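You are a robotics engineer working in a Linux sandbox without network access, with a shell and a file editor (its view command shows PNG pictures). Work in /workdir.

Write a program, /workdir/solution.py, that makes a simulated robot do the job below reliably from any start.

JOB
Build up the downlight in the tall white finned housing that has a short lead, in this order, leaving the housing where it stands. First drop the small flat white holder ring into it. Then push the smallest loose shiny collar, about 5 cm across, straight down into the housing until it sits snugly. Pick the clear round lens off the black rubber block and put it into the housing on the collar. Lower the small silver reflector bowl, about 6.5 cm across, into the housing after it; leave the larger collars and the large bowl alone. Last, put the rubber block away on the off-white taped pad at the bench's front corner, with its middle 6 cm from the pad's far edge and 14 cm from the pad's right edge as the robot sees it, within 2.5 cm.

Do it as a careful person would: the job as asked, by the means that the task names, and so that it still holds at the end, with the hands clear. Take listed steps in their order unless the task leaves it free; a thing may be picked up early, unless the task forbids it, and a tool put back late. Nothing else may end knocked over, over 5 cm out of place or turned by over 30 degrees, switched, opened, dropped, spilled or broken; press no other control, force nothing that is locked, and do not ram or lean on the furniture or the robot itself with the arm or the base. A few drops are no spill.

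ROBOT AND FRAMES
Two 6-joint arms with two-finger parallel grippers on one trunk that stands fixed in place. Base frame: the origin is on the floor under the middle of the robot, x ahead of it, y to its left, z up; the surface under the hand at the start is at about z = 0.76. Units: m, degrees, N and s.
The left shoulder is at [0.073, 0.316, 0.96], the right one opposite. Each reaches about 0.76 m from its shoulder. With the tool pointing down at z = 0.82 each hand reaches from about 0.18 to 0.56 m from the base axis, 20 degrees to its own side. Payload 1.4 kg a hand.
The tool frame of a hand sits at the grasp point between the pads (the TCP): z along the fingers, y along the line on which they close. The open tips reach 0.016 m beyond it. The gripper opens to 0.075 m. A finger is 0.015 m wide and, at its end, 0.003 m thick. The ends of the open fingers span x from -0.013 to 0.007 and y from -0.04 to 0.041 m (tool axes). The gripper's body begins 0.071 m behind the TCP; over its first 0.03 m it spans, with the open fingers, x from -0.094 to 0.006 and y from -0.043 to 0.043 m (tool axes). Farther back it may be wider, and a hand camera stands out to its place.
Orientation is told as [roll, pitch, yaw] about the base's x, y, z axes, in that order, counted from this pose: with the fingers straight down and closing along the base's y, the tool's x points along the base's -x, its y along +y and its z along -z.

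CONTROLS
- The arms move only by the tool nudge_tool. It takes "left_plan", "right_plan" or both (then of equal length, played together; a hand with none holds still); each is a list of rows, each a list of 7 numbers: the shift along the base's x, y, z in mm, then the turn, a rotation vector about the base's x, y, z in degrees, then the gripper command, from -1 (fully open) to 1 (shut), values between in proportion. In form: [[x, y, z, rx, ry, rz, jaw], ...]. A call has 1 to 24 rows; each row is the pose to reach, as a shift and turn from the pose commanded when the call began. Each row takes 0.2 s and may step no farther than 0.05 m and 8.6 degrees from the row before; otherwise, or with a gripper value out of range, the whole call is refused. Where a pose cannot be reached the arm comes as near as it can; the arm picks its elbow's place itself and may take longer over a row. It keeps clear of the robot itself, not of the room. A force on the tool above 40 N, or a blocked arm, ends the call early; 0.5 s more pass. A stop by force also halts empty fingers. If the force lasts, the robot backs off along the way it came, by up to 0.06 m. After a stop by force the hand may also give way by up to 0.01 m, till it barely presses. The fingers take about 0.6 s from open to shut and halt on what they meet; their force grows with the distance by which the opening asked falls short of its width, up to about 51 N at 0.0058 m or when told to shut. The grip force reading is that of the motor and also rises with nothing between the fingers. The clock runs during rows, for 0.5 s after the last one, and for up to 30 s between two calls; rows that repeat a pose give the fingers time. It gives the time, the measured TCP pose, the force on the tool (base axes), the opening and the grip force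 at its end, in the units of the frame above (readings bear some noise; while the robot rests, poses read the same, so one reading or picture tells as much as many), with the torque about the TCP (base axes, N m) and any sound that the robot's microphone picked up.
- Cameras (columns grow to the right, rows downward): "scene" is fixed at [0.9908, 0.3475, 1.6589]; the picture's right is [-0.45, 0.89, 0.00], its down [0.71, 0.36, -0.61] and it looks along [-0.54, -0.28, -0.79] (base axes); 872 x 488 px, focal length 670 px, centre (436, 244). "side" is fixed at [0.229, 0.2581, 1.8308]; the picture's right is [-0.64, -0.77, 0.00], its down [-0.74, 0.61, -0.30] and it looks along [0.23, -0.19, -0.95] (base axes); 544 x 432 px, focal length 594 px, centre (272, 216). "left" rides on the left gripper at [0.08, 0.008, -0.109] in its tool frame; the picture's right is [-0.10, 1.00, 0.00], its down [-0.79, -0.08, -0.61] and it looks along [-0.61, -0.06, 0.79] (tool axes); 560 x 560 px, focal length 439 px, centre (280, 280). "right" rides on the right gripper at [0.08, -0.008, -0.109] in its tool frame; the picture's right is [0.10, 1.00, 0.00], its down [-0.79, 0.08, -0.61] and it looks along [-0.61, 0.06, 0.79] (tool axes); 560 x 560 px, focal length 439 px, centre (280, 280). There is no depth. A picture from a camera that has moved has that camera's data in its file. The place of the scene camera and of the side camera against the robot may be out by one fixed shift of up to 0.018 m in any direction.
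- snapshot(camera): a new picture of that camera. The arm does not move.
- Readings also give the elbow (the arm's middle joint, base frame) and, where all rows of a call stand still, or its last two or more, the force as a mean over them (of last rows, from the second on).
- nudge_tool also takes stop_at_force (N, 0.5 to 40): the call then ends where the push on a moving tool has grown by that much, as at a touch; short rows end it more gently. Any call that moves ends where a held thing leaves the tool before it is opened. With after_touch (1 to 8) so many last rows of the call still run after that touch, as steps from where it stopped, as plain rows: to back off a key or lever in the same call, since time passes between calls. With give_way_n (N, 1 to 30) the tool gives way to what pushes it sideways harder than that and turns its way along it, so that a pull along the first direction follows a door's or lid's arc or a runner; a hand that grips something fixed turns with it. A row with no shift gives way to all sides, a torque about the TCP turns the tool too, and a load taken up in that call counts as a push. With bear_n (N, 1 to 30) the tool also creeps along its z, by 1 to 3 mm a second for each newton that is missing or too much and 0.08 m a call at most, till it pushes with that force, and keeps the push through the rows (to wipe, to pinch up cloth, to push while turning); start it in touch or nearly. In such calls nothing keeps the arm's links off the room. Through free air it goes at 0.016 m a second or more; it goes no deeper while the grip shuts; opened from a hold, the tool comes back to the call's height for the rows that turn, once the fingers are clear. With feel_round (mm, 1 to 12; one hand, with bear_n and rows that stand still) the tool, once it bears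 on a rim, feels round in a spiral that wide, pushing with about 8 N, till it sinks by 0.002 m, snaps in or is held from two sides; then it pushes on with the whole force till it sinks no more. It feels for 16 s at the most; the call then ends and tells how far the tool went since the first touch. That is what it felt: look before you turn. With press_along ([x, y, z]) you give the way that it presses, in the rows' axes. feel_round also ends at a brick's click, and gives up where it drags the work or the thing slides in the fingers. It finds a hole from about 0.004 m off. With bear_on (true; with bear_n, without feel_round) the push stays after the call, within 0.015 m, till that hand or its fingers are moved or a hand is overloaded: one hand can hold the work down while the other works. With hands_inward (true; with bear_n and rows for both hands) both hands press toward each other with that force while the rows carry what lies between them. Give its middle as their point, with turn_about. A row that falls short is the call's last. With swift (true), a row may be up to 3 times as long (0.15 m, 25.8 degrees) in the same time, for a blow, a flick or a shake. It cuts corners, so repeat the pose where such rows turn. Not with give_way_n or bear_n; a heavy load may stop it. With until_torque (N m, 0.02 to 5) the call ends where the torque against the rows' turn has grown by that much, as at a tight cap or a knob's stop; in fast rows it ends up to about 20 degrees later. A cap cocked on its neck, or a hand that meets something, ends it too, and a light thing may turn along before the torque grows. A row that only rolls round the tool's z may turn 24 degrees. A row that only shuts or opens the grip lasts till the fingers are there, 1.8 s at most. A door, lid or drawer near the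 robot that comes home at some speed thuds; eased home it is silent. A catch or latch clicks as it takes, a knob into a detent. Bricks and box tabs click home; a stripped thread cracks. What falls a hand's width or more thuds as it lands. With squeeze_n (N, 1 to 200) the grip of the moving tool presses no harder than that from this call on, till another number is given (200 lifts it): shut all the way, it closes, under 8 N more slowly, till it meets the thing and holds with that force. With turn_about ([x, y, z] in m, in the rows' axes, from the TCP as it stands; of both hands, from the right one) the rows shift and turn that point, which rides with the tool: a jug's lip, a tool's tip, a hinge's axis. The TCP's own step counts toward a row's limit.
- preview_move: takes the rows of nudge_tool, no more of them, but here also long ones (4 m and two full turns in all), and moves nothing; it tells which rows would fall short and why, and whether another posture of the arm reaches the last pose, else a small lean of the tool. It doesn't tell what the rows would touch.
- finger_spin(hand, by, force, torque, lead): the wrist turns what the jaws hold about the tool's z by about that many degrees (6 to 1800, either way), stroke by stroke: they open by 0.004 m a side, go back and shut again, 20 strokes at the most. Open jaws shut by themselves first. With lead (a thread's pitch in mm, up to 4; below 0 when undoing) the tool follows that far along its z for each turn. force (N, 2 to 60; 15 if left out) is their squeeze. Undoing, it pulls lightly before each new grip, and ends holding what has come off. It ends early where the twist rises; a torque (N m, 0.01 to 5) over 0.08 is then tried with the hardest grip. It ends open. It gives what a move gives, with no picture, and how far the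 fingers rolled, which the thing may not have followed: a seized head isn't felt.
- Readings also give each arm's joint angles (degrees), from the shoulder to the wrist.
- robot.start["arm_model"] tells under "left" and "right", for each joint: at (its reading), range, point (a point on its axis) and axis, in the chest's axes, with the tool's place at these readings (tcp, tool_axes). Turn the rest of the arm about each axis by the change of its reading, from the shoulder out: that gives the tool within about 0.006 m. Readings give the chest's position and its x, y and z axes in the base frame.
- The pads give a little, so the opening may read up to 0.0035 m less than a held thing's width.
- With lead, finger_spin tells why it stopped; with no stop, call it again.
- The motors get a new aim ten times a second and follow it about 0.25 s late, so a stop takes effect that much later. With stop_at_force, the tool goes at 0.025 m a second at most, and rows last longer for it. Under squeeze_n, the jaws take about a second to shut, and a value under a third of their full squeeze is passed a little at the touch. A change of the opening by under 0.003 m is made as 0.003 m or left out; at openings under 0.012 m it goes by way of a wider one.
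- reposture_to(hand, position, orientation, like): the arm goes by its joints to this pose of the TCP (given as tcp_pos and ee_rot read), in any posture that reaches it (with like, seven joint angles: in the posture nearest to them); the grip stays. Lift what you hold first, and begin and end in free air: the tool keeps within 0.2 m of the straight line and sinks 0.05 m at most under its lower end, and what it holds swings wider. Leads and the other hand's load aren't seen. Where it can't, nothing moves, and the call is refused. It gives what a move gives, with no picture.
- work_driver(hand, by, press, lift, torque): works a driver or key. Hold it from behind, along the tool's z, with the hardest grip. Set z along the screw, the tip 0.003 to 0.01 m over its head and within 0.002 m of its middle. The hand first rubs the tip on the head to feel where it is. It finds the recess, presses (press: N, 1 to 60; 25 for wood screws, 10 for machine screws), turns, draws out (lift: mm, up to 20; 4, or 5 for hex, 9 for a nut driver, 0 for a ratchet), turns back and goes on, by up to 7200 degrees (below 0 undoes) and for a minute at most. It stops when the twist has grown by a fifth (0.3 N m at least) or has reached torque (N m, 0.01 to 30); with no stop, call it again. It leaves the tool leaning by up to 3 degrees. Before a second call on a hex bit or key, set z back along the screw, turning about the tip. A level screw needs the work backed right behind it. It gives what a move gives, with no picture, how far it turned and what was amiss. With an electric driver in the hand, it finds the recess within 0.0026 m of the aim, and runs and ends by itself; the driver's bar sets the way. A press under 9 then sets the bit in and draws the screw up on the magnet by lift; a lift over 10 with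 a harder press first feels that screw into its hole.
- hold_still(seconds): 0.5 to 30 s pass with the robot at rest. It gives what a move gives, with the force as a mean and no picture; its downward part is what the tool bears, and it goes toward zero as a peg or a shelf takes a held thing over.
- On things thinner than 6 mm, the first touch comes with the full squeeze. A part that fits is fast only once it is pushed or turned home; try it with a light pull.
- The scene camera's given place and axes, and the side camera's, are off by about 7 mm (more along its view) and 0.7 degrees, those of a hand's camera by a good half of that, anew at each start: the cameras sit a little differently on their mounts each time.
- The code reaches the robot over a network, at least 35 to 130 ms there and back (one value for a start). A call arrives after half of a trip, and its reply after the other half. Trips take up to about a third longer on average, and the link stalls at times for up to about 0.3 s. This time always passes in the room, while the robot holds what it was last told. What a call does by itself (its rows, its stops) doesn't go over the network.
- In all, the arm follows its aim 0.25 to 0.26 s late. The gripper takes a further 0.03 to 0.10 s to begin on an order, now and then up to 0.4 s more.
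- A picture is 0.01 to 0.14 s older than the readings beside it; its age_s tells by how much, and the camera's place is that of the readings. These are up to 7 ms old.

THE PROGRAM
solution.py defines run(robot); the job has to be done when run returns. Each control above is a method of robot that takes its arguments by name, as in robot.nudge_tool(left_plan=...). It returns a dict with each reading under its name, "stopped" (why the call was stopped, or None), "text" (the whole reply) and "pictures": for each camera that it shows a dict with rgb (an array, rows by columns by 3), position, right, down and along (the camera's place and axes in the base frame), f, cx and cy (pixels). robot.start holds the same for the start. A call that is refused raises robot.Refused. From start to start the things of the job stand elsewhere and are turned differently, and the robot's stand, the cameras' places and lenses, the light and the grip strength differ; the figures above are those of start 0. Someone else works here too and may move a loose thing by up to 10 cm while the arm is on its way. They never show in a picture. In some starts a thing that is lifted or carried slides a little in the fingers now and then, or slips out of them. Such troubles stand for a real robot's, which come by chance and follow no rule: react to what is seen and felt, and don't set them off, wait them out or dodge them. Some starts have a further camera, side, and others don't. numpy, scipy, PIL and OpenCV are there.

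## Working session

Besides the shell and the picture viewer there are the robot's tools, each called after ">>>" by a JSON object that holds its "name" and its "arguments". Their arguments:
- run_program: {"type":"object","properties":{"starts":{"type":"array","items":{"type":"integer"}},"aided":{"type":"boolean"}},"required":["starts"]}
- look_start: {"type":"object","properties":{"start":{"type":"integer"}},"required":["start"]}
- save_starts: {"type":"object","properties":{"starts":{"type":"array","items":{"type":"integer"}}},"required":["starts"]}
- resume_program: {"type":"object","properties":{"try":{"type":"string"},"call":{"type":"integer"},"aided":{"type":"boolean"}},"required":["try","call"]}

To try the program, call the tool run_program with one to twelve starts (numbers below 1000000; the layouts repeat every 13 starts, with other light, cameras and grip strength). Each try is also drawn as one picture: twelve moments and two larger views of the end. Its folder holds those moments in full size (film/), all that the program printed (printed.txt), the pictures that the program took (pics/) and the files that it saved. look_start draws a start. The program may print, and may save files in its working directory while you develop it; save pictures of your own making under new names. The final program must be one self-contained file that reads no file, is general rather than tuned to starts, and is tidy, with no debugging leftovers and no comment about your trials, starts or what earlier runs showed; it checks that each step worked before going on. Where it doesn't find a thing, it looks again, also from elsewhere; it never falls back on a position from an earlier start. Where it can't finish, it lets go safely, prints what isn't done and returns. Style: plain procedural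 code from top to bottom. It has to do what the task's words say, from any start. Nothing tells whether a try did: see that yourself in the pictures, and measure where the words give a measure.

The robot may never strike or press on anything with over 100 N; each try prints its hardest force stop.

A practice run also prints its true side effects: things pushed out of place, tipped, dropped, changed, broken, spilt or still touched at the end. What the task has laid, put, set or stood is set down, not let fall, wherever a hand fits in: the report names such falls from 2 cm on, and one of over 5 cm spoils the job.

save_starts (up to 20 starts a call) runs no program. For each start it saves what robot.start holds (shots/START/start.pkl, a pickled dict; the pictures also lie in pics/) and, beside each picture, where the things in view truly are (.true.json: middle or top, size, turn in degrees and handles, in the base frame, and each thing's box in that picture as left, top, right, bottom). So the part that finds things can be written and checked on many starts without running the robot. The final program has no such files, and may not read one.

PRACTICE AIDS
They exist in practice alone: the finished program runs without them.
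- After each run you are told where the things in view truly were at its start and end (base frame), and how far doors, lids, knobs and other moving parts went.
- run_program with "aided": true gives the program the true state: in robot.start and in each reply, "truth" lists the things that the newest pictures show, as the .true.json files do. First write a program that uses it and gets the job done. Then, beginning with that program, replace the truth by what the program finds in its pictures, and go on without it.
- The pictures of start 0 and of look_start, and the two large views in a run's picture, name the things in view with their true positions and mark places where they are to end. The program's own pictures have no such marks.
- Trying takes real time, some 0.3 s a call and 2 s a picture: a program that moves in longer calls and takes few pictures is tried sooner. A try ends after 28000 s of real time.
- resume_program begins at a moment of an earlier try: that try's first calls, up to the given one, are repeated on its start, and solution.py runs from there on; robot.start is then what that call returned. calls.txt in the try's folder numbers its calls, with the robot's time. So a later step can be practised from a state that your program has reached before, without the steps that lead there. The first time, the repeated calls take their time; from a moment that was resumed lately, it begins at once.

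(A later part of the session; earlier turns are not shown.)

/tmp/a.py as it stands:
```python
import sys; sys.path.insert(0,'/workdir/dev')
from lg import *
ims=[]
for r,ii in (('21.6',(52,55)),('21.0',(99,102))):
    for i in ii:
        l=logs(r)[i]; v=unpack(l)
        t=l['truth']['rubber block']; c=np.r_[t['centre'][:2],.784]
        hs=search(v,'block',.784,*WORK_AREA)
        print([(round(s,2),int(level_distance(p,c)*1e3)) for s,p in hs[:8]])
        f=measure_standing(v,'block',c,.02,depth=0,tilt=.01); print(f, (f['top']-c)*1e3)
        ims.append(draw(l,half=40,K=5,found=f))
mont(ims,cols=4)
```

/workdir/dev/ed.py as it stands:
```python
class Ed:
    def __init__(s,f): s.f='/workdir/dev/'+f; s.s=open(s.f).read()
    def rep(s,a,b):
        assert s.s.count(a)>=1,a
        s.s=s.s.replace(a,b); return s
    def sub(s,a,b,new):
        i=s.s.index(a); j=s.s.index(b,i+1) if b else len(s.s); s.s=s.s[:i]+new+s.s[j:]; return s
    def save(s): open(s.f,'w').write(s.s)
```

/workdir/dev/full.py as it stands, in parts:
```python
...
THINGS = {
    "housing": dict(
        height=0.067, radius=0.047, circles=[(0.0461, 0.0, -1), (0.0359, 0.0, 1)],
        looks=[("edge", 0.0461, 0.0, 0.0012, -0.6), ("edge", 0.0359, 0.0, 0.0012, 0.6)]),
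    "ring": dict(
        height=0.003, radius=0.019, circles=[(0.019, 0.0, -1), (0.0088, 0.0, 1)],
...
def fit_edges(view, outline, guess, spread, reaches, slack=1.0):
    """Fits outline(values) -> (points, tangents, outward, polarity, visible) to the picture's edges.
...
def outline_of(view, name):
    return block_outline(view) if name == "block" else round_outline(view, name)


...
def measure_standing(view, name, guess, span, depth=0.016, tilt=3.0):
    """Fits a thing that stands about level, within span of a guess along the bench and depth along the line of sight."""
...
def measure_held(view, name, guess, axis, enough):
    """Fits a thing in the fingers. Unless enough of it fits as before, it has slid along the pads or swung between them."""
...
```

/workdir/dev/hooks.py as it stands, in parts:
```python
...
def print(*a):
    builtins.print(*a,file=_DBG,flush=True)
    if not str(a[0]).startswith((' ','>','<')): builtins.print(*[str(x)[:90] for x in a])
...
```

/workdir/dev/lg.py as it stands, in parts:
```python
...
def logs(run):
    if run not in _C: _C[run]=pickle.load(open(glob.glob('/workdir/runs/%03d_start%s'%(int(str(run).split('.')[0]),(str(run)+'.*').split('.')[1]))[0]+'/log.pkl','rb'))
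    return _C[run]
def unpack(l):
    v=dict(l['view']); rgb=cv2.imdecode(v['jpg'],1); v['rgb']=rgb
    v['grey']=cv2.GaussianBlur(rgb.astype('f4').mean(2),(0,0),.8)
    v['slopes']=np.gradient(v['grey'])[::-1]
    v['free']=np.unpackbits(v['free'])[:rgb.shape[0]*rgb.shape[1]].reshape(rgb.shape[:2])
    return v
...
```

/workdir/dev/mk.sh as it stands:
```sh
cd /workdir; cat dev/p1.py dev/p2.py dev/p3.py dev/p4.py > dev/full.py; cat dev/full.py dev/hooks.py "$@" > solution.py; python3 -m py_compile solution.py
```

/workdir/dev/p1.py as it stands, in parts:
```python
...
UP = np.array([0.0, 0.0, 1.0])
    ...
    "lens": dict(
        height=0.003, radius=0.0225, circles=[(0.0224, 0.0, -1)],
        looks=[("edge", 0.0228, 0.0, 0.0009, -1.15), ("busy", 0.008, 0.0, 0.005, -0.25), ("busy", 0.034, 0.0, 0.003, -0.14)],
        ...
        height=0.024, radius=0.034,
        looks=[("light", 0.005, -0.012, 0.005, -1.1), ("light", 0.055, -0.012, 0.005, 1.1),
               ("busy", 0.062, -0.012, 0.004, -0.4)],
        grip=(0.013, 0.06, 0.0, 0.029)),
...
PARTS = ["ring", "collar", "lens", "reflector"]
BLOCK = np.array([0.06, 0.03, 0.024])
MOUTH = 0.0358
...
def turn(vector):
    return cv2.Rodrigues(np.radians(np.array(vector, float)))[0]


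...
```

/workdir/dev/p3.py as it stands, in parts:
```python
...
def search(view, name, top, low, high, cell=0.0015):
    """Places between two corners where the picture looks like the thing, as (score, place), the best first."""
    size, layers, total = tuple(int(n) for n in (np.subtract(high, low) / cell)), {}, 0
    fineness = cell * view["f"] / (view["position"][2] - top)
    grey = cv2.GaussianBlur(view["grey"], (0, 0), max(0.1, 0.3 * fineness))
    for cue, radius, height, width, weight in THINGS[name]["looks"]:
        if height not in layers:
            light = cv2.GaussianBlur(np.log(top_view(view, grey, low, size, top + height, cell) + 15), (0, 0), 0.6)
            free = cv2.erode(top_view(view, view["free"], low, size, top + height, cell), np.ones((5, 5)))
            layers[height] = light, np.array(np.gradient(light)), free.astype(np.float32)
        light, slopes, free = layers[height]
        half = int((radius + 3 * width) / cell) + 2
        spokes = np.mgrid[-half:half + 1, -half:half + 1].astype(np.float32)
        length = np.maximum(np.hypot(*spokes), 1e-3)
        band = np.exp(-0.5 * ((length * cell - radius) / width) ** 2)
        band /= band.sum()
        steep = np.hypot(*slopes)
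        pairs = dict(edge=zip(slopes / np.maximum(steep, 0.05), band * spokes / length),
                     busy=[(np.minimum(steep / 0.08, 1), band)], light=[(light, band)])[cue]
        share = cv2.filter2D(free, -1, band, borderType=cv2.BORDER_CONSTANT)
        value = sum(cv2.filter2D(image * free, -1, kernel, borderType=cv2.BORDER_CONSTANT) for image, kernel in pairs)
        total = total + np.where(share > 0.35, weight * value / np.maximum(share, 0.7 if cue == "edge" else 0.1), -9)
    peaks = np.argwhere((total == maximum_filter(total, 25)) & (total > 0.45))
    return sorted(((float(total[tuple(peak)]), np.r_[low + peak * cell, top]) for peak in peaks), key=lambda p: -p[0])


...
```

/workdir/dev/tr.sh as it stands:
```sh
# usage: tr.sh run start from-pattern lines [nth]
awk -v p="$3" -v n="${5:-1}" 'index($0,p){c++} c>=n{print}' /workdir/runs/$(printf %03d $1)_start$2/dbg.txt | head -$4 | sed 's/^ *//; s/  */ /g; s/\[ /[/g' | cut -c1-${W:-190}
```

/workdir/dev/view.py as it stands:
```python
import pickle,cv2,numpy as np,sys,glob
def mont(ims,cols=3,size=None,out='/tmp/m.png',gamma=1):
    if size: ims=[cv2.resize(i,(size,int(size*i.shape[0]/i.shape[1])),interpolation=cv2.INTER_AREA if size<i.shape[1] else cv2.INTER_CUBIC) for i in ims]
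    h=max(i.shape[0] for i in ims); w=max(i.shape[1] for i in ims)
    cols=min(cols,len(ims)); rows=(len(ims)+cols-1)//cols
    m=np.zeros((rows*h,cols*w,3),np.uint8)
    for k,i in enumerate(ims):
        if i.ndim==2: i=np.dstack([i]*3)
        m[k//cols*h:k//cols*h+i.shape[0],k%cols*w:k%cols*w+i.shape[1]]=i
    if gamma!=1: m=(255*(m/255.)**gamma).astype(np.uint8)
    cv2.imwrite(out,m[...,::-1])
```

View /tmp/m.png

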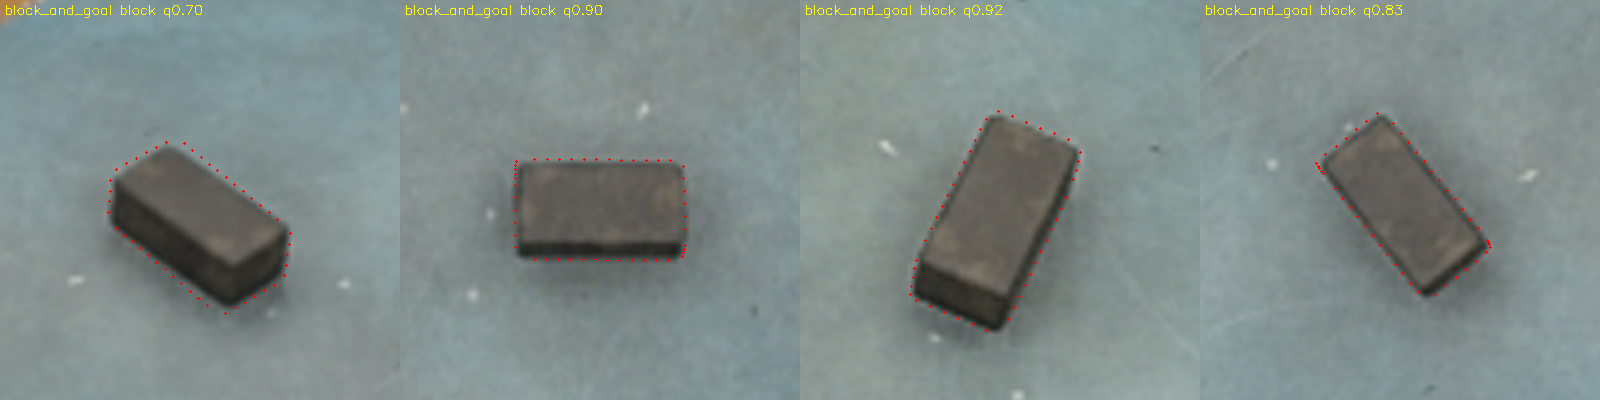

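```bash
cd /workdir; python3 - <<'E'
import sys; sys.path.insert(0,'dev')
from ed import Ed
e=Ed('p1.py')
e.rep('''looks=[("light", 0.005, -0.012, 0.005, -1.1), ("light", 0.055, -0.012, 0.005, 1.1),
               ("busy", 0.062, -0.012, 0.004, -0.4)],''','''looks=[("dark", 0.008, -0.012, 0.007, 1.3), ("dark", 0.056, -0.012, 0.005, -1.3),
               ("busy", 0.06, -0.012, 0.005, -0.7)],''')
e.rep('BLOCK = np.array([0.06, 0.03, 0.024])','BLOCK = np.array([0.0588, 0.0288, 0.0232])')
e.save()
e=Ed('p3.py')
e.rep('''            layers[height] = light, np.array(np.gradient(light)), free.astype(np.float32)
        light, slopes, free = layers[height]''','''            dark = np.minimum((cv2.morphologyEx(light, cv2.MORPH_CLOSE, np.ones((47, 47))) - light) / 0.4, 1)
            layers[height] = dark, np.array(np.gradient(light)), free.astype(np.float32)
        dark, slopes, free = layers[height]''')
e.rep('light=[(light, band)]','dark=[(dark, band)]')
e.save()
E
sh dev/mk.sh; python3 /tmp/a.py | grep -v "^{"; python3 /tmp/a.py | grep -o "quality.*"
```

```text
[(1.11, 8), (1.06, 448), (0.94, 288), (0.88, 177), (0.79, 234), (0.68, 382), (0.65, 274), (0.65, 697)]
[(1.09, 9), (0.88, 236), (0.77, 374), (0.67, 469), (0.63, 302), (0.61, 362), (0.59, 236), (0.56, 415)]
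[(1.08, 3), (1.05, 446), (0.71, 651), (0.67, 361), (0.63, 640), (0.62, 177), (0.57, 358), (0.56, 429)]
[(1.07, 7), (0.8, 529), (0.59, 360), (0.58, 151), (0.57, 259), (0.56, 278), (0.55, 514), (0.51, 303)]
quality': np.float64(0.9534883720930233)} [-0.03 -2.81 -0.01]
quality': np.float64(0.8372093023255814)} [-1.14  4.37  0.01]
quality': np.float64(0.9651162790697675)} [-2.96 -1.28  0.01]
quality': np.float64(0.8488372093023255)} [-0.82 -4.82  0.01]
```

```bash
cd /workdir; grep -n "see_load lens" runs/021_start0/dbg.txt runs/021_start6/dbg.txt runs/020_start*/dbg.txt | sed 's/  */ /g' | cut -c1-170
```

```text
runs/021_start0/dbg.txt:177: [42] see_load lens [439.2 237.4 808.6] d [ 0.6 -1. -0.7] tilt [ 0. -2.7] q 0.98 err [-0.8 -1.6 2.6]
runs/021_start0/dbg.txt:185: [43] see_load lens [665.4 200.3 838.1] d [ 7.4 -0.6 -4.8] tilt [-0.3 -3.7] q 0.58 err [ 7.4 -1.7 0.1]
runs/021_start0/dbg.txt:188: [45] see_load lens [655.2 204.2 850.8] d [-4.2 0.5 4. ] tilt [0.1 2.5] q 0.96 err [ 3.2 -0.8 3.8]
runs/021_start0/dbg.txt:195: [47] see_load lens [662.4 203.2 846.7] d [0. 0. 0.] tilt [0.6 1.5] q 0.84 err [ 2.4 -2.8 5.7]
runs/021_start0/dbg.txt:199: [49] see_load lens [654.1 202.5 845.6] d [-5. 1. 4.3] tilt [-0.6 1. ] q 0.71 err [-1.9 -2.5 8.6]
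runs/021_start0/dbg.txt:206: [51] see_load lens [661.2 200.3 843.5] d [0. 0. 0.] tilt [-0.5 0.4] q 0.66 err [-0.8 -2.7 8.5]
runs/021_start0/dbg.txt:212: [53] see_load lens [671.4 198.3 842.4] d [ 7.3 -1.6 -5.8] tilt [0.7 3.7] q 0.90 err [ 6.4 -4.7 2.4]
runs/021_start0/dbg.txt:219: [55] see_load lens [658. 202.3 841. ] d [0. 0. 0.] tilt [0.8 5.3] q 0.98 err [ 6. -1.7 4. ]
runs/021_start0/dbg.txt:222: [57] see_load lens [661.7 202.4 845.2] d [ 2.6 -0.2 -0.9] tilt [-0.6 -3.1] q 0.70 err [ 7.7 -1.6 2.2]
runs/021_start0/dbg.txt:264: [63] see_load lens [438.1 236. 806. ] d [ 6.7 -0.2 -2.5] tilt [-0.8 -1.2] q 0.81 err [ 5.1 -1. 1. ]
runs/021_start0/dbg.txt:272: [64] see_load lens [655.9 200.4 842.9] d [0. 0. 0.] tilt [-0.7 -0.7] q 0.83 err [ 5.9 -1.6 1.9]
runs/021_start0/dbg.txt:278: [66] see_load lens [657.4 203.1 838.3] d [0. 0. 0.] tilt [-0.7 -1.5] q 0.87 err [ 5.4 -3.9 3.3]
runs/021_start0/dbg.txt:284: [68] see_load lens [659.1 201.2 842.7] d [0. 0. 0.] tilt [-0.8 -1.8] q 0.86 err [ 5.1 -4.8 1.7]
runs/021_start0/dbg.txt:288: [70] see_load lens [661.4 200.8 848.5] d [ 3.2 -0.7 8.5] tilt [ 2.4 17.1] q 0.52 err [ 8.4 -5.2 11.5]
runs/021_start0/dbg.txt:291: [72] see_load lens [661.4 201.6 838.1] d [ 2.9 -0.4 -7.2] tilt [1.6 7.4] q 0.75 err [ 8.4 -5.4 14.1]
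runs/021_start0/dbg.txt:294: [74] see_load lens [659.3 200. 836.6] d [ 2.6 -0.4 -8.8] tilt [0.7 3.2] q 0.80 err [10.3 -6. 9.6]
runs/021_start0/dbg.txt:297: [76] see_load lens [659.1 200.5 836.9] d [ 2.3 -0.6 -9.9] tilt [0.3 0.9] q 0.79 err [12.1 -4.5 0.9]
runs/021_start0/dbg.txt:302: [78] see_load lens [654.7 204.3 836.2] d [-2.2 0.4 -6. ] tilt [0.4 2.5] q 0.78 err [10.7 -2.7 -5.8]
runs/021_start0/dbg.txt:346: [84] see_load lens [432. 234.5 808.4] d [ 2.4 -1.8 -0.6] tilt [ 0.2 -0.4] q 1.00 err [ 1. -2.5 2.4]
runs/021_start0/dbg.txt:354: [85] see_load lens [657.5 199.6 845.2] d [0. 0. 0.] tilt [ 0.2 -0.8] q 0.94 err [ 2.5 -0.4 3.2]
runs/021_start0/dbg.txt:361: [87] see_load lens [657.5 204.9 841.9] d [-0.3 -0.1 0.3] tilt [-1.5 -2.8] q 0.59 err [ 2.5 -1.1 5.9]
runs/021_start6/dbg.txt:150: [31] see_load lens [391.1 30.6 807.4] d [ 6.3 0.5 -2.9] tilt [ 0.2 -1.2] q 0.77 err [ 2.1 -11.4 3.4]
runs/021_start6/dbg.txt:158: [32] see_load lens [587.2 13.1 846.1] d [-6.9 4.1 4.3] tilt [-2.1 -3.5] q 0.63 err [-2.8 -3.9 8.1]
runs/021_start6/dbg.txt:165: [34] see_load lens [598.2 4. 836.7] d [ 3.8 -1.4 -4.9] tilt [-1.5 -1.9] q 0.77 err [ 0.2 -9. 5.7]
runs/021_start6/dbg.txt:169: [36] see_load lens [593. 4. 846.] d [-0.5 0.5 2.8] tilt [-1.7 -3.1] q 0.61 err [-1. -8. 8.]
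runs/021_start6/dbg.txt:174: [38] see_load lens [592.1 2.4 847.5] d [-1.1 0.6 0.5] tilt [ 0. -0.] q 0.76 err [-1.9 -7.6 8.5]
runs/020_start6/dbg.txt:60: [30] see_load lens [385.1 30.9 812.8] d [0.4 0.3 0.4] tilt [0. 0.5] q 1.00 err [ -3.9 -10.1 6.8]
runs/020_start6/dbg.txt:63: [31] see_load lens [585.7 12. 847.3] d [-0.8 0.2 -0.9] tilt [ 0.8 -0.1] q 0.71 err [-1.3 -5. 8.3]
runs/020_start6/dbg.txt:65: [33] see_load lens [586. 7.7 847.4] d [ 0.1 -0.2 0.5] tilt [-0.4 -1. ] q 0.85 err [-2. -6.3 8.4]
runs/020_start6/dbg.txt:67: [35] see_load lens [589.2 4.2 838.1] d [ 5.2 -2.8 -4.1] tilt [0.2 0.3] q 0.92 err [ 2.2 -9.8 3.1]
runs/020_start6/dbg.txt:69: [37] see_load lens [584. 7.5 843. ] d [-0.4 -0.3 0.6] tilt [1.2 1.5] q 0.96 err [ 2. -10.5 4. ]
```

```bash
cd /workdir; python3 dev/lg.py "21.0:42,43,47,49,63,64,70,74 21.6:31,32,36,38" "dict(half=110,K=1.8,cols=4,dots=True)"
```

```text
(no output)
```

View /tmp/m.png

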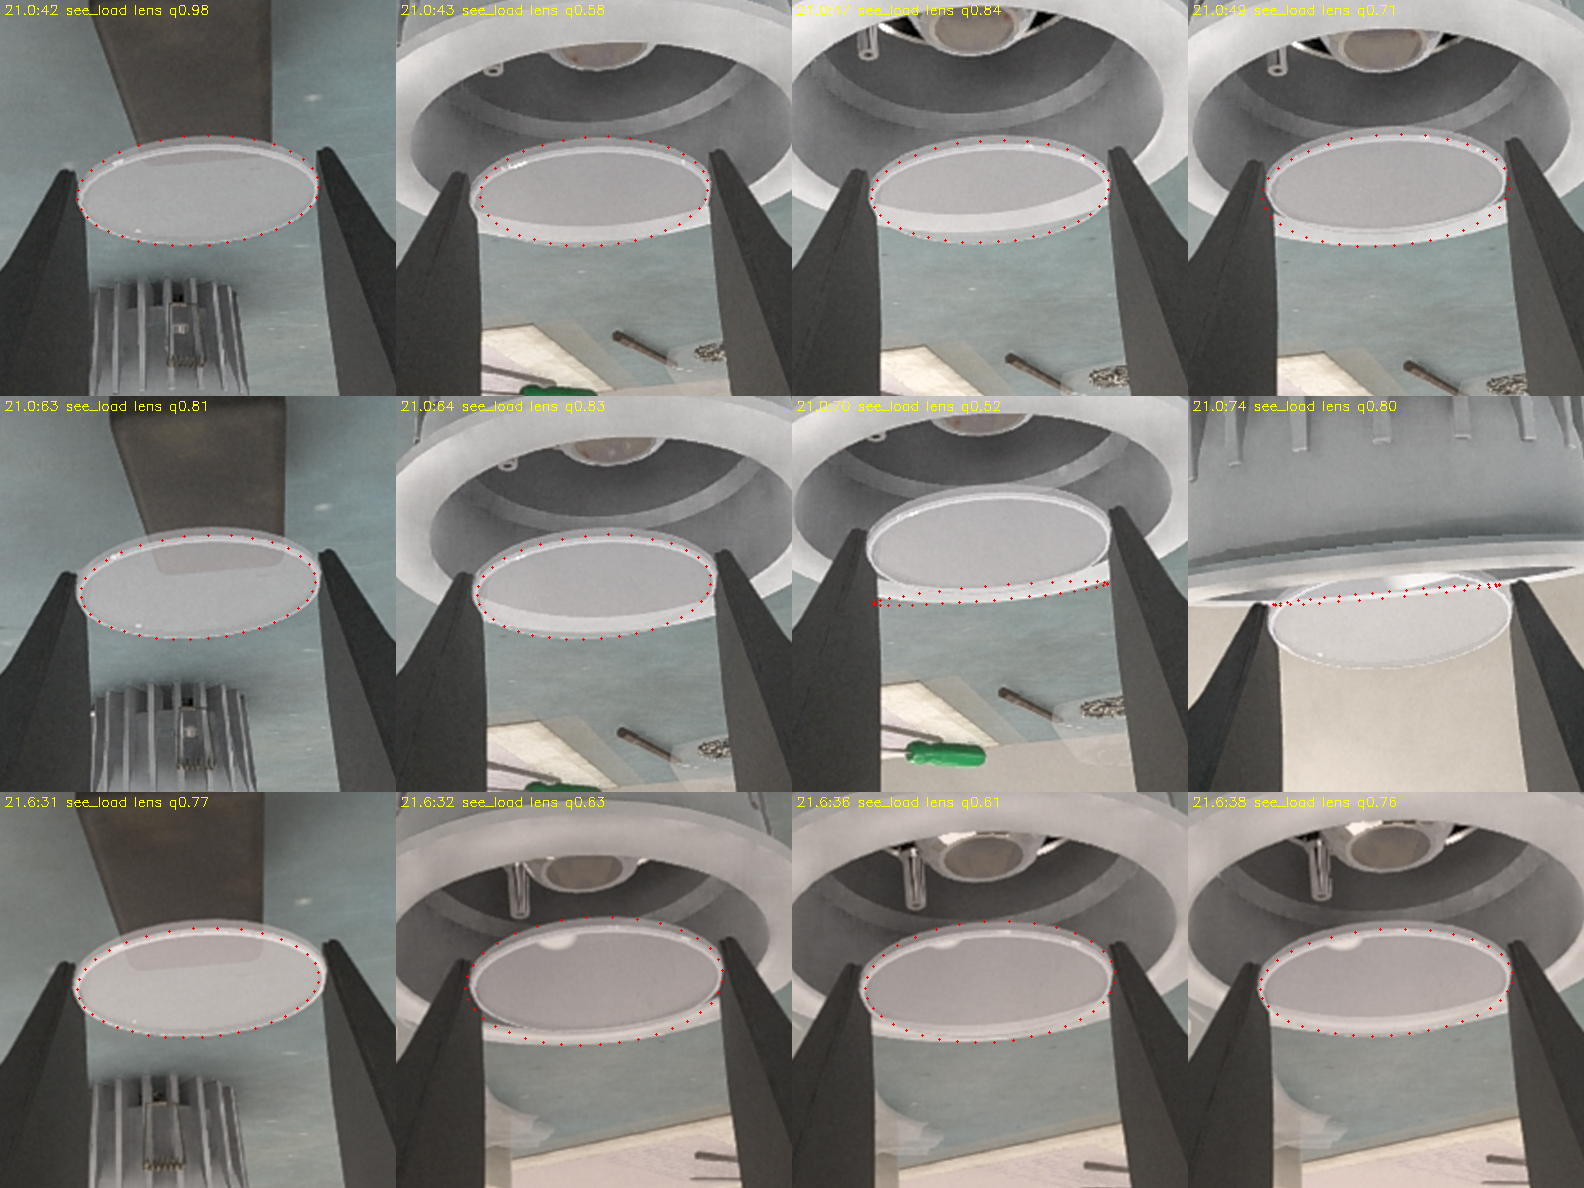

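```bash
cd /workdir; grep -n "lens" runs/021_start0/dbg.txt | head -12 | sed 's/  */ /g' | cut -c1-170;  python3 - <<'E'
import sys; sys.path.insert(0,'/workdir/dev')
from lg import *
print(logs('21.0')[42]['truth']['lens'])
E
python3 dev/lg.py "21.0:38,41,42 21.6:30,31,36" "dict(half=75,K=3.6,cols=3,dots=False)"
```

```text
161:> build_in ['lens'] t=114.7 call=128
162:> locate ['lens'] t=114.7 call=128
165: [38] confirm lens [438.1 238.6 788.5] d [0.1 0.6 1.5] tilt [-0. -0.3] q 1.00 err [-1.9 -1.4 1.5]
166:> take ['lens', 33] t=118.4 call=133
171: [40] confirm lens [438.3 237.6 789.2] d [ 1.2 -1.1 0.8] tilt [-0.3 -0.8] q 1.00 err [-1.7 -2.4 2.2]
173: [41] confirm lens [437.7 238. 789.7] d [0.1 0.1 0.6] tilt [0.1 0.2] q 0.96 err [-2.3 -2. 2.7]
177: [42] see_load lens [439.2 237.4 808.6] d [ 0.6 -1. -0.7] tilt [ 0. -2.7] q 0.98 err [-0.8 -1.6 2.6]
178:> put_in ['lens'] t=128.6 call=144
185: [43] see_load lens [665.4 200.3 838.1] d [ 7.4 -0.6 -4.8] tilt [-0.3 -3.7] q 0.58 err [ 7.4 -1.7 0.1]
188: [45] see_load lens [655.2 204.2 850.8] d [-4.2 0.5 4. ] tilt [0.1 2.5] q 0.96 err [ 3.2 -0.8 3.8]
195: [47] see_load lens [662.4 203.2 846.7] d [0. 0. 0.] tilt [0.6 1.5] q 0.84 err [ 2.4 -2.8 5.7]
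199: [49] see_load lens [654.1 202.5 845.6] d [-5. 1. 4.3] tilt [-0.6 1. ] q 0.71 err [-1.9 -2.5 8.6]
{'name': 'lens', 'centre': [0.44, 0.239, 0.805], 'size': [0.045, 0.045, 0.003], 'yaw': -90.0, 'tilt': 0, 'foot_top_z': [0.803, 0.806]}
```

View /tmp/m.png

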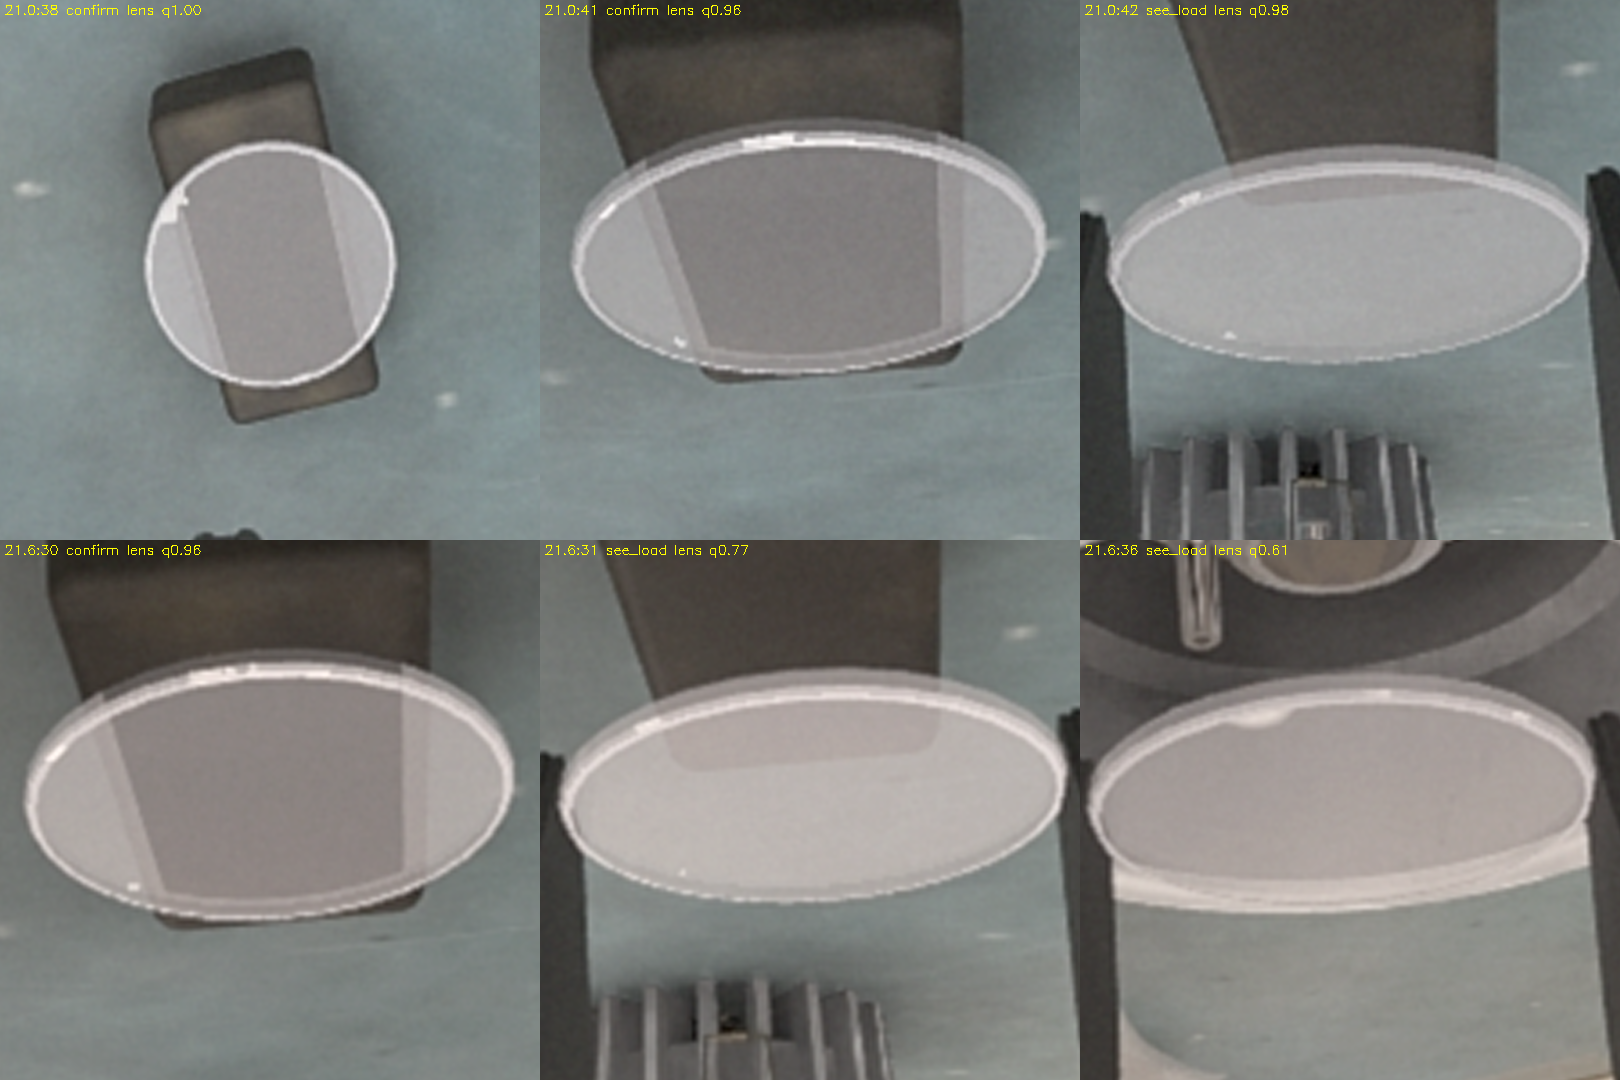

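```bash
cd /workdir; cat > /tmp/a.py <<'E'
import sys; sys.path.insert(0,'/workdir/dev')
from lg import *
from scipy.optimize import minimize
items=[(r,i) for r,ii in (('21.0',(38,40,41,42,63,84)),('21.6',(29,30,31)),('20.6',(30,))) for i in ii]
V=[(unpack(logs(r)[i]),logs(r)[i]) for r,i in items]
T=THINGS['lens']
def setp(p):
    T['circles']=[(0.0224,p[0]*1e-3,-1),(p[1]*1e-3,0.0,1),(0.0224,p[2]*1e-3,-1)]; T['solid']=[(p[0]*1e-3,0.0222)]
def score(p,show=False):
    setp(p); s=[]
    for (v,l),it in zip(V,items):
        g=l['args'][0] if l['fn']=='measure_held' else l['found']['top']
        f=measure_standing(v,'lens',g,.003,depth=.008,tilt=1.5)
        _,q=fit_edges(v,outline_of(v,'lens'),np.r_[f['top'],f['tilt'][:2],0],np.array([.002,.002,.002,1,1,1]),(2,),.5)
        s.append(q)
        if show: print(it,(f['top']-g)*1e3,f['tilt'][:2],round(f['quality'],2),round(q,2))
    return np.mean(s)
for h in (-.3,-.6,-.9,-1.2):
  for r in (21.0,21.3,21.6):
    print(h,r,[round(score((h,r,b)),3) for b in (-2.2,-2.6,-3.0)])
E
python3 /tmp/a.py
```

```text
Traceback (most recent call last):
  File "/tmp/a.py", line 20, in <module>
    print(h,r,[round(score((h,r,b)),3) for b in (-2.2,-2.6,-3.0)])
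                     ~~~~~^^^^^^^^^
  File "/tmp/a.py", line 12, in score
    g=l['args'][0] if l['fn']=='measure_held' else l['found']['top']
                      ~^^^^^^
KeyError: 'fn'
```

```bash
cd /workdir; sed -i "s/l\['fn'\]==/l.get('fn')==/" /tmp/a.py; python3 /tmp/a.py
```

```text
-0.3 21.0 [np.float64(0.615), np.float64(0.607), np.float64(0.606)]
-0.3 21.3 [np.float64(0.558), np.float64(0.505), np.float64(0.521)]
-0.3 21.6 [np.float64(0.544), np.float64(0.426), np.float64(0.398)]
-0.6 21.0 [np.float64(0.59), np.float64(0.512), np.float64(0.507)]
-0.6 21.3 [np.float64(0.662), np.float64(0.548), np.float64(0.568)]
-0.6 21.6 [np.float64(0.643), np.float64(0.492), np.float64(0.514)]
-0.9 21.0 [np.float64(0.51), np.float64(0.495), np.float64(0.42)]
-0.9 21.3 [np.float64(0.571), np.float64(0.495), np.float64(0.455)]
-0.9 21.6 [np.float64(0.627), np.float64(0.569), np.float64(0.513)]
-1.2 21.0 [np.float64(0.457), np.float64(0.521), np.float64(0.46)]
-1.2 21.3 [np.float64(0.524), np.float64(0.53), np.float64(0.466)]
-1.2 21.6 [np.float64(0.581), np.float64(0.537), np.float64(0.463)]
```

```bash
cd /workdir; sed -i '/^for h in/,$d' /tmp/a.py; cat >> /tmp/a.py <<'E'
for h in (-.3,-.5,-.7):
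  for r in (20.9,21.1,21.3,21.5):
    print(h,r,np.array([round(score((h,r,b)),3) for b in (-1.7,-1.9,-2.1,-2.3)]))
score((-.5,21.2,-2.1),True)
E
python3 /tmp/a.py
```

```text
-0.3 20.9 [0.71 0.68 0.62 0.59]
-0.3 21.1 [0.72 0.72 0.64 0.6 ]
-0.3 21.3 [0.64 0.65 0.6  0.52]
-0.3 21.5 [0.55 0.56 0.56 0.54]
-0.5 20.9 [0.64 0.65 0.61 0.54]
-0.5 21.1 [0.67 0.69 0.65 0.58]
-0.5 21.3 [0.64 0.71 0.68 0.59]
-0.5 21.5 [0.53 0.62 0.64 0.58]
-0.7 20.9 [0.57 0.56 0.56 0.54]
-0.7 21.1 [0.56 0.62 0.59 0.56]
-0.7 21.3 [0.59 0.66 0.68 0.61]
-0.7 21.5 [0.57 0.63 0.68 0.66]
('21.0', 38) [ 1.   -0.23 -2.62] [-0.03 -0.13] 0.97 0.69
('21.0', 40) [-0.26 -0.01  0.63] [-0.16 -0.46] 0.82 0.63
('21.0', 41) [-0.08 -0.01  0.54] [0.13 0.35] 0.82 0.63
('21.0', 42) [ 1.43 -1.05  0.15] [ 0.03 -0.6 ] 0.75 0.67
('21.0', 63) [1.42 0.38 0.45] [-0.75  0.08] 0.76 0.67
('21.0', 84) [ 0.26 -1.77  0.85] [0.21 0.12] 0.76 0.66
('21.6', 29) [-0.16  0.    0.57] [-0.58 -0.71] 0.79 0.64
('21.6', 30) [-0.06 -0.01  0.53] [0.   0.14] 0.83 0.63
('21.6', 31) [0.89 0.79 0.23] [0.25 0.21] 0.79 0.67
('20.6', 30) [ 0.89 -0.03  0.04] [0.03 0.22] 0.8 0.72
```

```bash
cd /workdir; python3 - <<'E'
import sys; sys.path.insert(0,'dev')
from ed import Ed
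e=Ed('p1.py')
e.rep('''height=0.003, radius=0.0225, circles=[(0.0224, 0.0, -1)],''','''height=0.003, radius=0.0225, circles=[(0.0212, 0.0, 1), (0.0224, -0.0004, -1), (0.0224, -0.0019, -1)],
        solid=[(-0.0004, 0.0222)],''')
e.save()
E
sh dev/mk.sh; cat > /tmp/a.py <<'E'
import sys; sys.path.insert(0,'/workdir/dev')
from lg import *
for r,seq in (('21.0',(42,43,45,47,49,51,53,55,57)),('21.0',(63,64,66,68,70,72,74,76,78)),('21.0',(84,85,87)),('21.6',(31,32,34,36,38))):
    off=None
    for i in seq:
        l=logs(r)[i]; v=unpack(l)
        if off is None:
            f=measure_held(v,'lens',*l['args'][:2],1.0); off=v['tool'].T@(f['top']-v['tcp']); ax=v['tool'].T@turn(f['tilt'])@UP
            print(r,i,(f['top']-l['args'][0])*1e3,f['tilt'][:2],round(f['quality'],2)); continue
        g=v['tcp']+v['tool']@off; a=v['tool']@ax
        k=measure_held(v,'lens',g,a,0.0); f=measure_held(v,'lens',g,a,1.0)
        print('   ',i,'keep %.2f'%k['quality'],'search',(f['top']-g)*1e3,f['tilt'][:2]-k['tilt'][:2],round(f['quality'],2))
E
python3 /tmp/a.py
```

```text
21.0 42 [ 2.21 -1.09 -0.31] [ 0.04 -0.82] 0.79
    43 keep 0.72 search [ 0.75 -0.   -0.52] [0.35 0.13] 0.68
    45 keep 0.84 search [ 1.24 -0.38 -0.8 ] [-0.18 -0.25] 0.8
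    47 keep 0.79 search [-1.07  0.25  0.47] [0.16 0.28] 0.77
    49 keep 0.74 search [ 2.19 -0.53 -2.09] [0.47 1.59] 0.71
    51 keep 0.74 search [ 3.64 -0.77 -3.25] [0.76 2.26] 0.71
    53 keep 0.85 search [ 0.99 -0.29 -0.58] [ 0.1  -0.26] 0.81
    55 keep 0.81 search [ 0.51 -0.21 -0.42] [0.1  0.04] 0.77
    57 keep 0.83 search [ 0.38 -0.17 -0.22] [-0.02 -0.01] 0.8
21.0 63 [ 3.01  0.3  -0.42] [-0.77 -0.36] 0.79
    64 keep 0.76 search [-0.59 -0.    0.26] [0.11 0.24] 0.72
    66 keep 0.84 search [-0.53  0.05  0.11] [0.15 0.5 ] 0.81
    68 keep 0.79 search [ 1.12 -0.42 -0.54] [-0.12 -0.12] 0.72
    70 keep 0.71 search [ 2.89 -0.49 -2.21] [0.82 1.7 ] 0.69
    72 keep 0.33 search [-1.59  0.99 -1.21] [ 0.91 11.49] 0.38
    74 keep 0.56 search [ 4.14 -0.8  -9.34] [ 4.96 27.48] 0.39
    76 keep 0.52 search [ 5.22 -0.62  0.12] [1.79 0.33] 0.42
    78 keep 0.55 search [ 6.13 -1.63 -0.3 ] [1.12 2.11] 0.44
21.0 84 [ 1.35 -1.84  0.21] [ 0.28 -0.19] 0.79
    85 keep 0.79 search [-0.23  0.12  0.11] [0.15 0.09] 0.78
    87 keep 0.71 search [ 2.85 -0.84 -2.27] [0.34 1.77] 0.66
21.6 31 [ 2.26  0.86 -0.56] [ 0.31 -0.17] 0.8
    32 keep 0.78 search [-1.1   0.59  0.56] [0.29 0.3 ] 0.75
    34 keep 0.84 search [-0.69  0.29  0.33] [0.06 0.18] 0.8
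    36 keep 0.66 search [ 6.03 -3.27 -4.81] [1.56 1.79] 0.55
    38 keep 0.70 search [ 1.52 -0.99 -2.38] [1.99 3.42] 0.7
```

```bash
cd /workdir; sh dev/tr.sh 21 6 "release collar" 24; sh dev/tr.sh 21 0 "release collar" 24
```

```text
release collar top [590.5 3.6 845.9] off [1.1 -0.5 18.8]
TRUE [('collar', [0.594, 0.01, 0.822], 1, [0.808, 0.837]), ('housing', [0.593, 0.011, 0.794], 0, [0.76, 0.828])]
. 97 gap>55.2 tip [588.8 4.4 827.7] F [-2.6 0.7 -1.6] gap 55.6/0 H [593 11 794] t0 col-H [4 -1] bot 775 t4
TRUE [('collar', [0.597, 0.01, 0.792], 4, [0.775, 0.809]), ('housing', [0.593, 0.011, 0.794], 0, [0.76, 0.828])]
. 98 gap>0.0 tip [590.5 3. 833.2] F [-0.7 0.5 -0.3] gap 0.0/20 H [593 11 794] t0 col-H [4 -1] bot 775 t4
> press_collar [] t=93.1 call=98
. 99 press_collar tip [592.1 4.1 816.9] F [0. -1.2 2.2] gap 0.0/20 H [593 11 794] t0 col-H [4 -1] bot 775 t4
. 100 settle tip [590. 2.9 814.7] F [5.2 -3.1 4.2] gap 0.0/20 H [593 11 794] t0 col-H [4 -1] bot 775 t4
bear [0.6077, -0.0073, 0.817] [-4.8, 3.4, 9.5] None []
STOPPED nudge_tool stopped in row 19 (left hand): the arm was blocked (hand on something outside); the commanded pose is now the measured one 
bear [0.6108, -0.0079, 0.82] [-0.1, -0.2, 1.9] stopped in row 19 (left hand): the arm was blocked (hand on something outside); the commanded pose is now the measured one ['stops so far: 1', 
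< tip [615.9 -10.6 804.3] gap 0.0 F [-0.1 -0.2 1.9] 
. 103 put_in tip [589. 5. 850.2] F [5.9 -2.8 -1. ] gap 0.0/21 H [596 10 794] t0 col-H [1 0] bot 775 t4
> lies_in_housing ['collar'] t=105.5 call=103
. 104 rise tip [591.3 4. 879.4] F [-9.8 6.4 -1.6] gap 0.0/21 H [596 10 794] t0 col-H [1 0] bot 775 t4
. 105 travel tip [608. 6.2 903.5] F [-9.2 4.1 -0.3] gap 0.0/21 H [596 10 794] t0 col-H [1 0] bot 775 t4
. 106 travel tip [614.9 10. 926.9] F [10. -4.6 1.3] gap 0.0/20 H [596 10 794] t0 col-H [1 0] bot 775 t4
[25] lies_in_housing housing [589.9 10.5 826.3] d [-0. 6.9 -9.2] tilt [1.1 2.1] q 0.96 err [-6.1 0.5 -0.7]
[26] lies_in_housing collar [591.7 12.3 803.5] d [2.7 1.3 1.1] tilt [2.2 6.3] q 0.90 err [-5.3 2.3 0.5]
< tip [614.9 10. 926.9] gap 0.0 F [10. -4.6 1.3] True
> build_in ['lens'] t=108.8 call=107
> locate ['lens'] t=108.8 call=107
. 110 travel tip [490. 33.4 932. ] F [10.6 -4.2 2.2] gap 0.0/21 H [596 10 794] t0 col-H [1 0] bot 775 t4
. 111 travel tip [367.1 52.2 940.7] F [1.3 -0.4 1.3] gap 0.0/20 H [596 10 794] t0 col-H [1 0] bot 775 t4
release collar top [654.4 203.8 846.9] off [6.4 -1.2 21. ]
TRUE [('collar', [0.655, 0.205, 0.827], 1, [0.812, 0.841]), ('housing', [0.655, 0.204, 0.794], 0, [0.76, 0.828])]
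. 118 gap>55.2 tip [648.7 205.2 825.7] F [7.5 -1.8 0.2] gap 55.6/0 H [655 204 794] t0 col-H [1 1] bot 776 t4
TRUE [('collar', [0.656, 0.205, 0.792], 4, [0.776, 0.807]), ('housing', [0.655, 0.204, 0.794], 0, [0.76, 0.828])]
. 119 gap>0.0 tip [649.4 205.1 826.6] F [4.1 -0.9 -0.8] gap 0.0/16 H [655 204 794] t0 col-H [1 1] bot 776 t4
> press_collar [] t=102.3 call=119
. 120 press_collar tip [655.6 203.1 817.4] F [-2.9 -0.2 0.3] gap 0.0/17 H [655 204 794] t0 col-H [1 1] bot 776 t4
. 121 settle tip [654.4 204. 811.7] F [-1.5 -0.2 2.2] gap 0.0/17 H [655 204 794] t0 col-H [1 1] bot 776 t4
bear [0.6619, 0.2013, 0.8237] [-5.4, -0.2, 14.6] None []
STOPPED nudge_tool stopped in row 5 (left hand): the force on the tool passed its limit at 46 N (the readings are from after the stop); the commanded pose is now the measured one 
bear [0.68, 0.1993, 0.814] [6.8, -0.8, 1.9] stopped in row 5 (left hand): the force on the tool passed its limit at 46 N (the readings are from after the stop); the commanded pose is now the
< tip [685.9 198.7 798.3] gap 0.0 F [6.8 -0.8 1.9] 
. 124 put_in tip [648.4 205.6 847.3] F [6.3 -1.5 -1.6] gap 0.0/0 H [659 204 794] t0 col-H [-5 2] bot 776 t4
> lies_in_housing ['collar'] t=111.6 call=124
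. 125 rise tip [650.4 204.8 875.6] F [2.6 -1.3 0.1] gap 0.0/0 H [659 204 794] t0 col-H [-5 2] bot 776 t4
. 126 travel tip [664.7 213.5 896.2] F [-10.2 1.4 -1.7] gap 0.0/0 H [659 204 794] t0 col-H [-5 2] bot 776 t4
. 127 travel tip [678. 220.3 922.5] F [12. -0.9 1.6] gap 0.0/0 H [659 204 794] t0 col-H [-5 2] bot 776 t4
[36] lies_in_housing housing [660.9 201.2 836. ] d [6.6 -2.8 3.3] tilt [-0.2 -0.4] q 0.94 err [1.9 -2.8 9. ]
[37] lies_in_housing collar [657.3 203.4 814.2] d [-3.7 2.3 2.2] tilt [-0.5 3.2] q 0.68 err [3.3 -2.6 10.2]
< tip [678. 220.3 922.5] gap 0.0 F [12. -0.9 1.6] True
> build_in ['lens'] t=114.7 call=128
> locate ['lens'] t=114.7 call=128
. 131 travel tip [540.8 229.3 926.6] F [7.1 -1.1 2.1] gap 0.0/0 H [659 204 794] t0 col-H [-5 2] bot 776 t4
. 132 travel tip [407.8 239. 936.4] F [9.4 -1.2 3.8] gap 0.0/0 H [659 204 794] t0 col-H [-5 2] bot 776 t4
```

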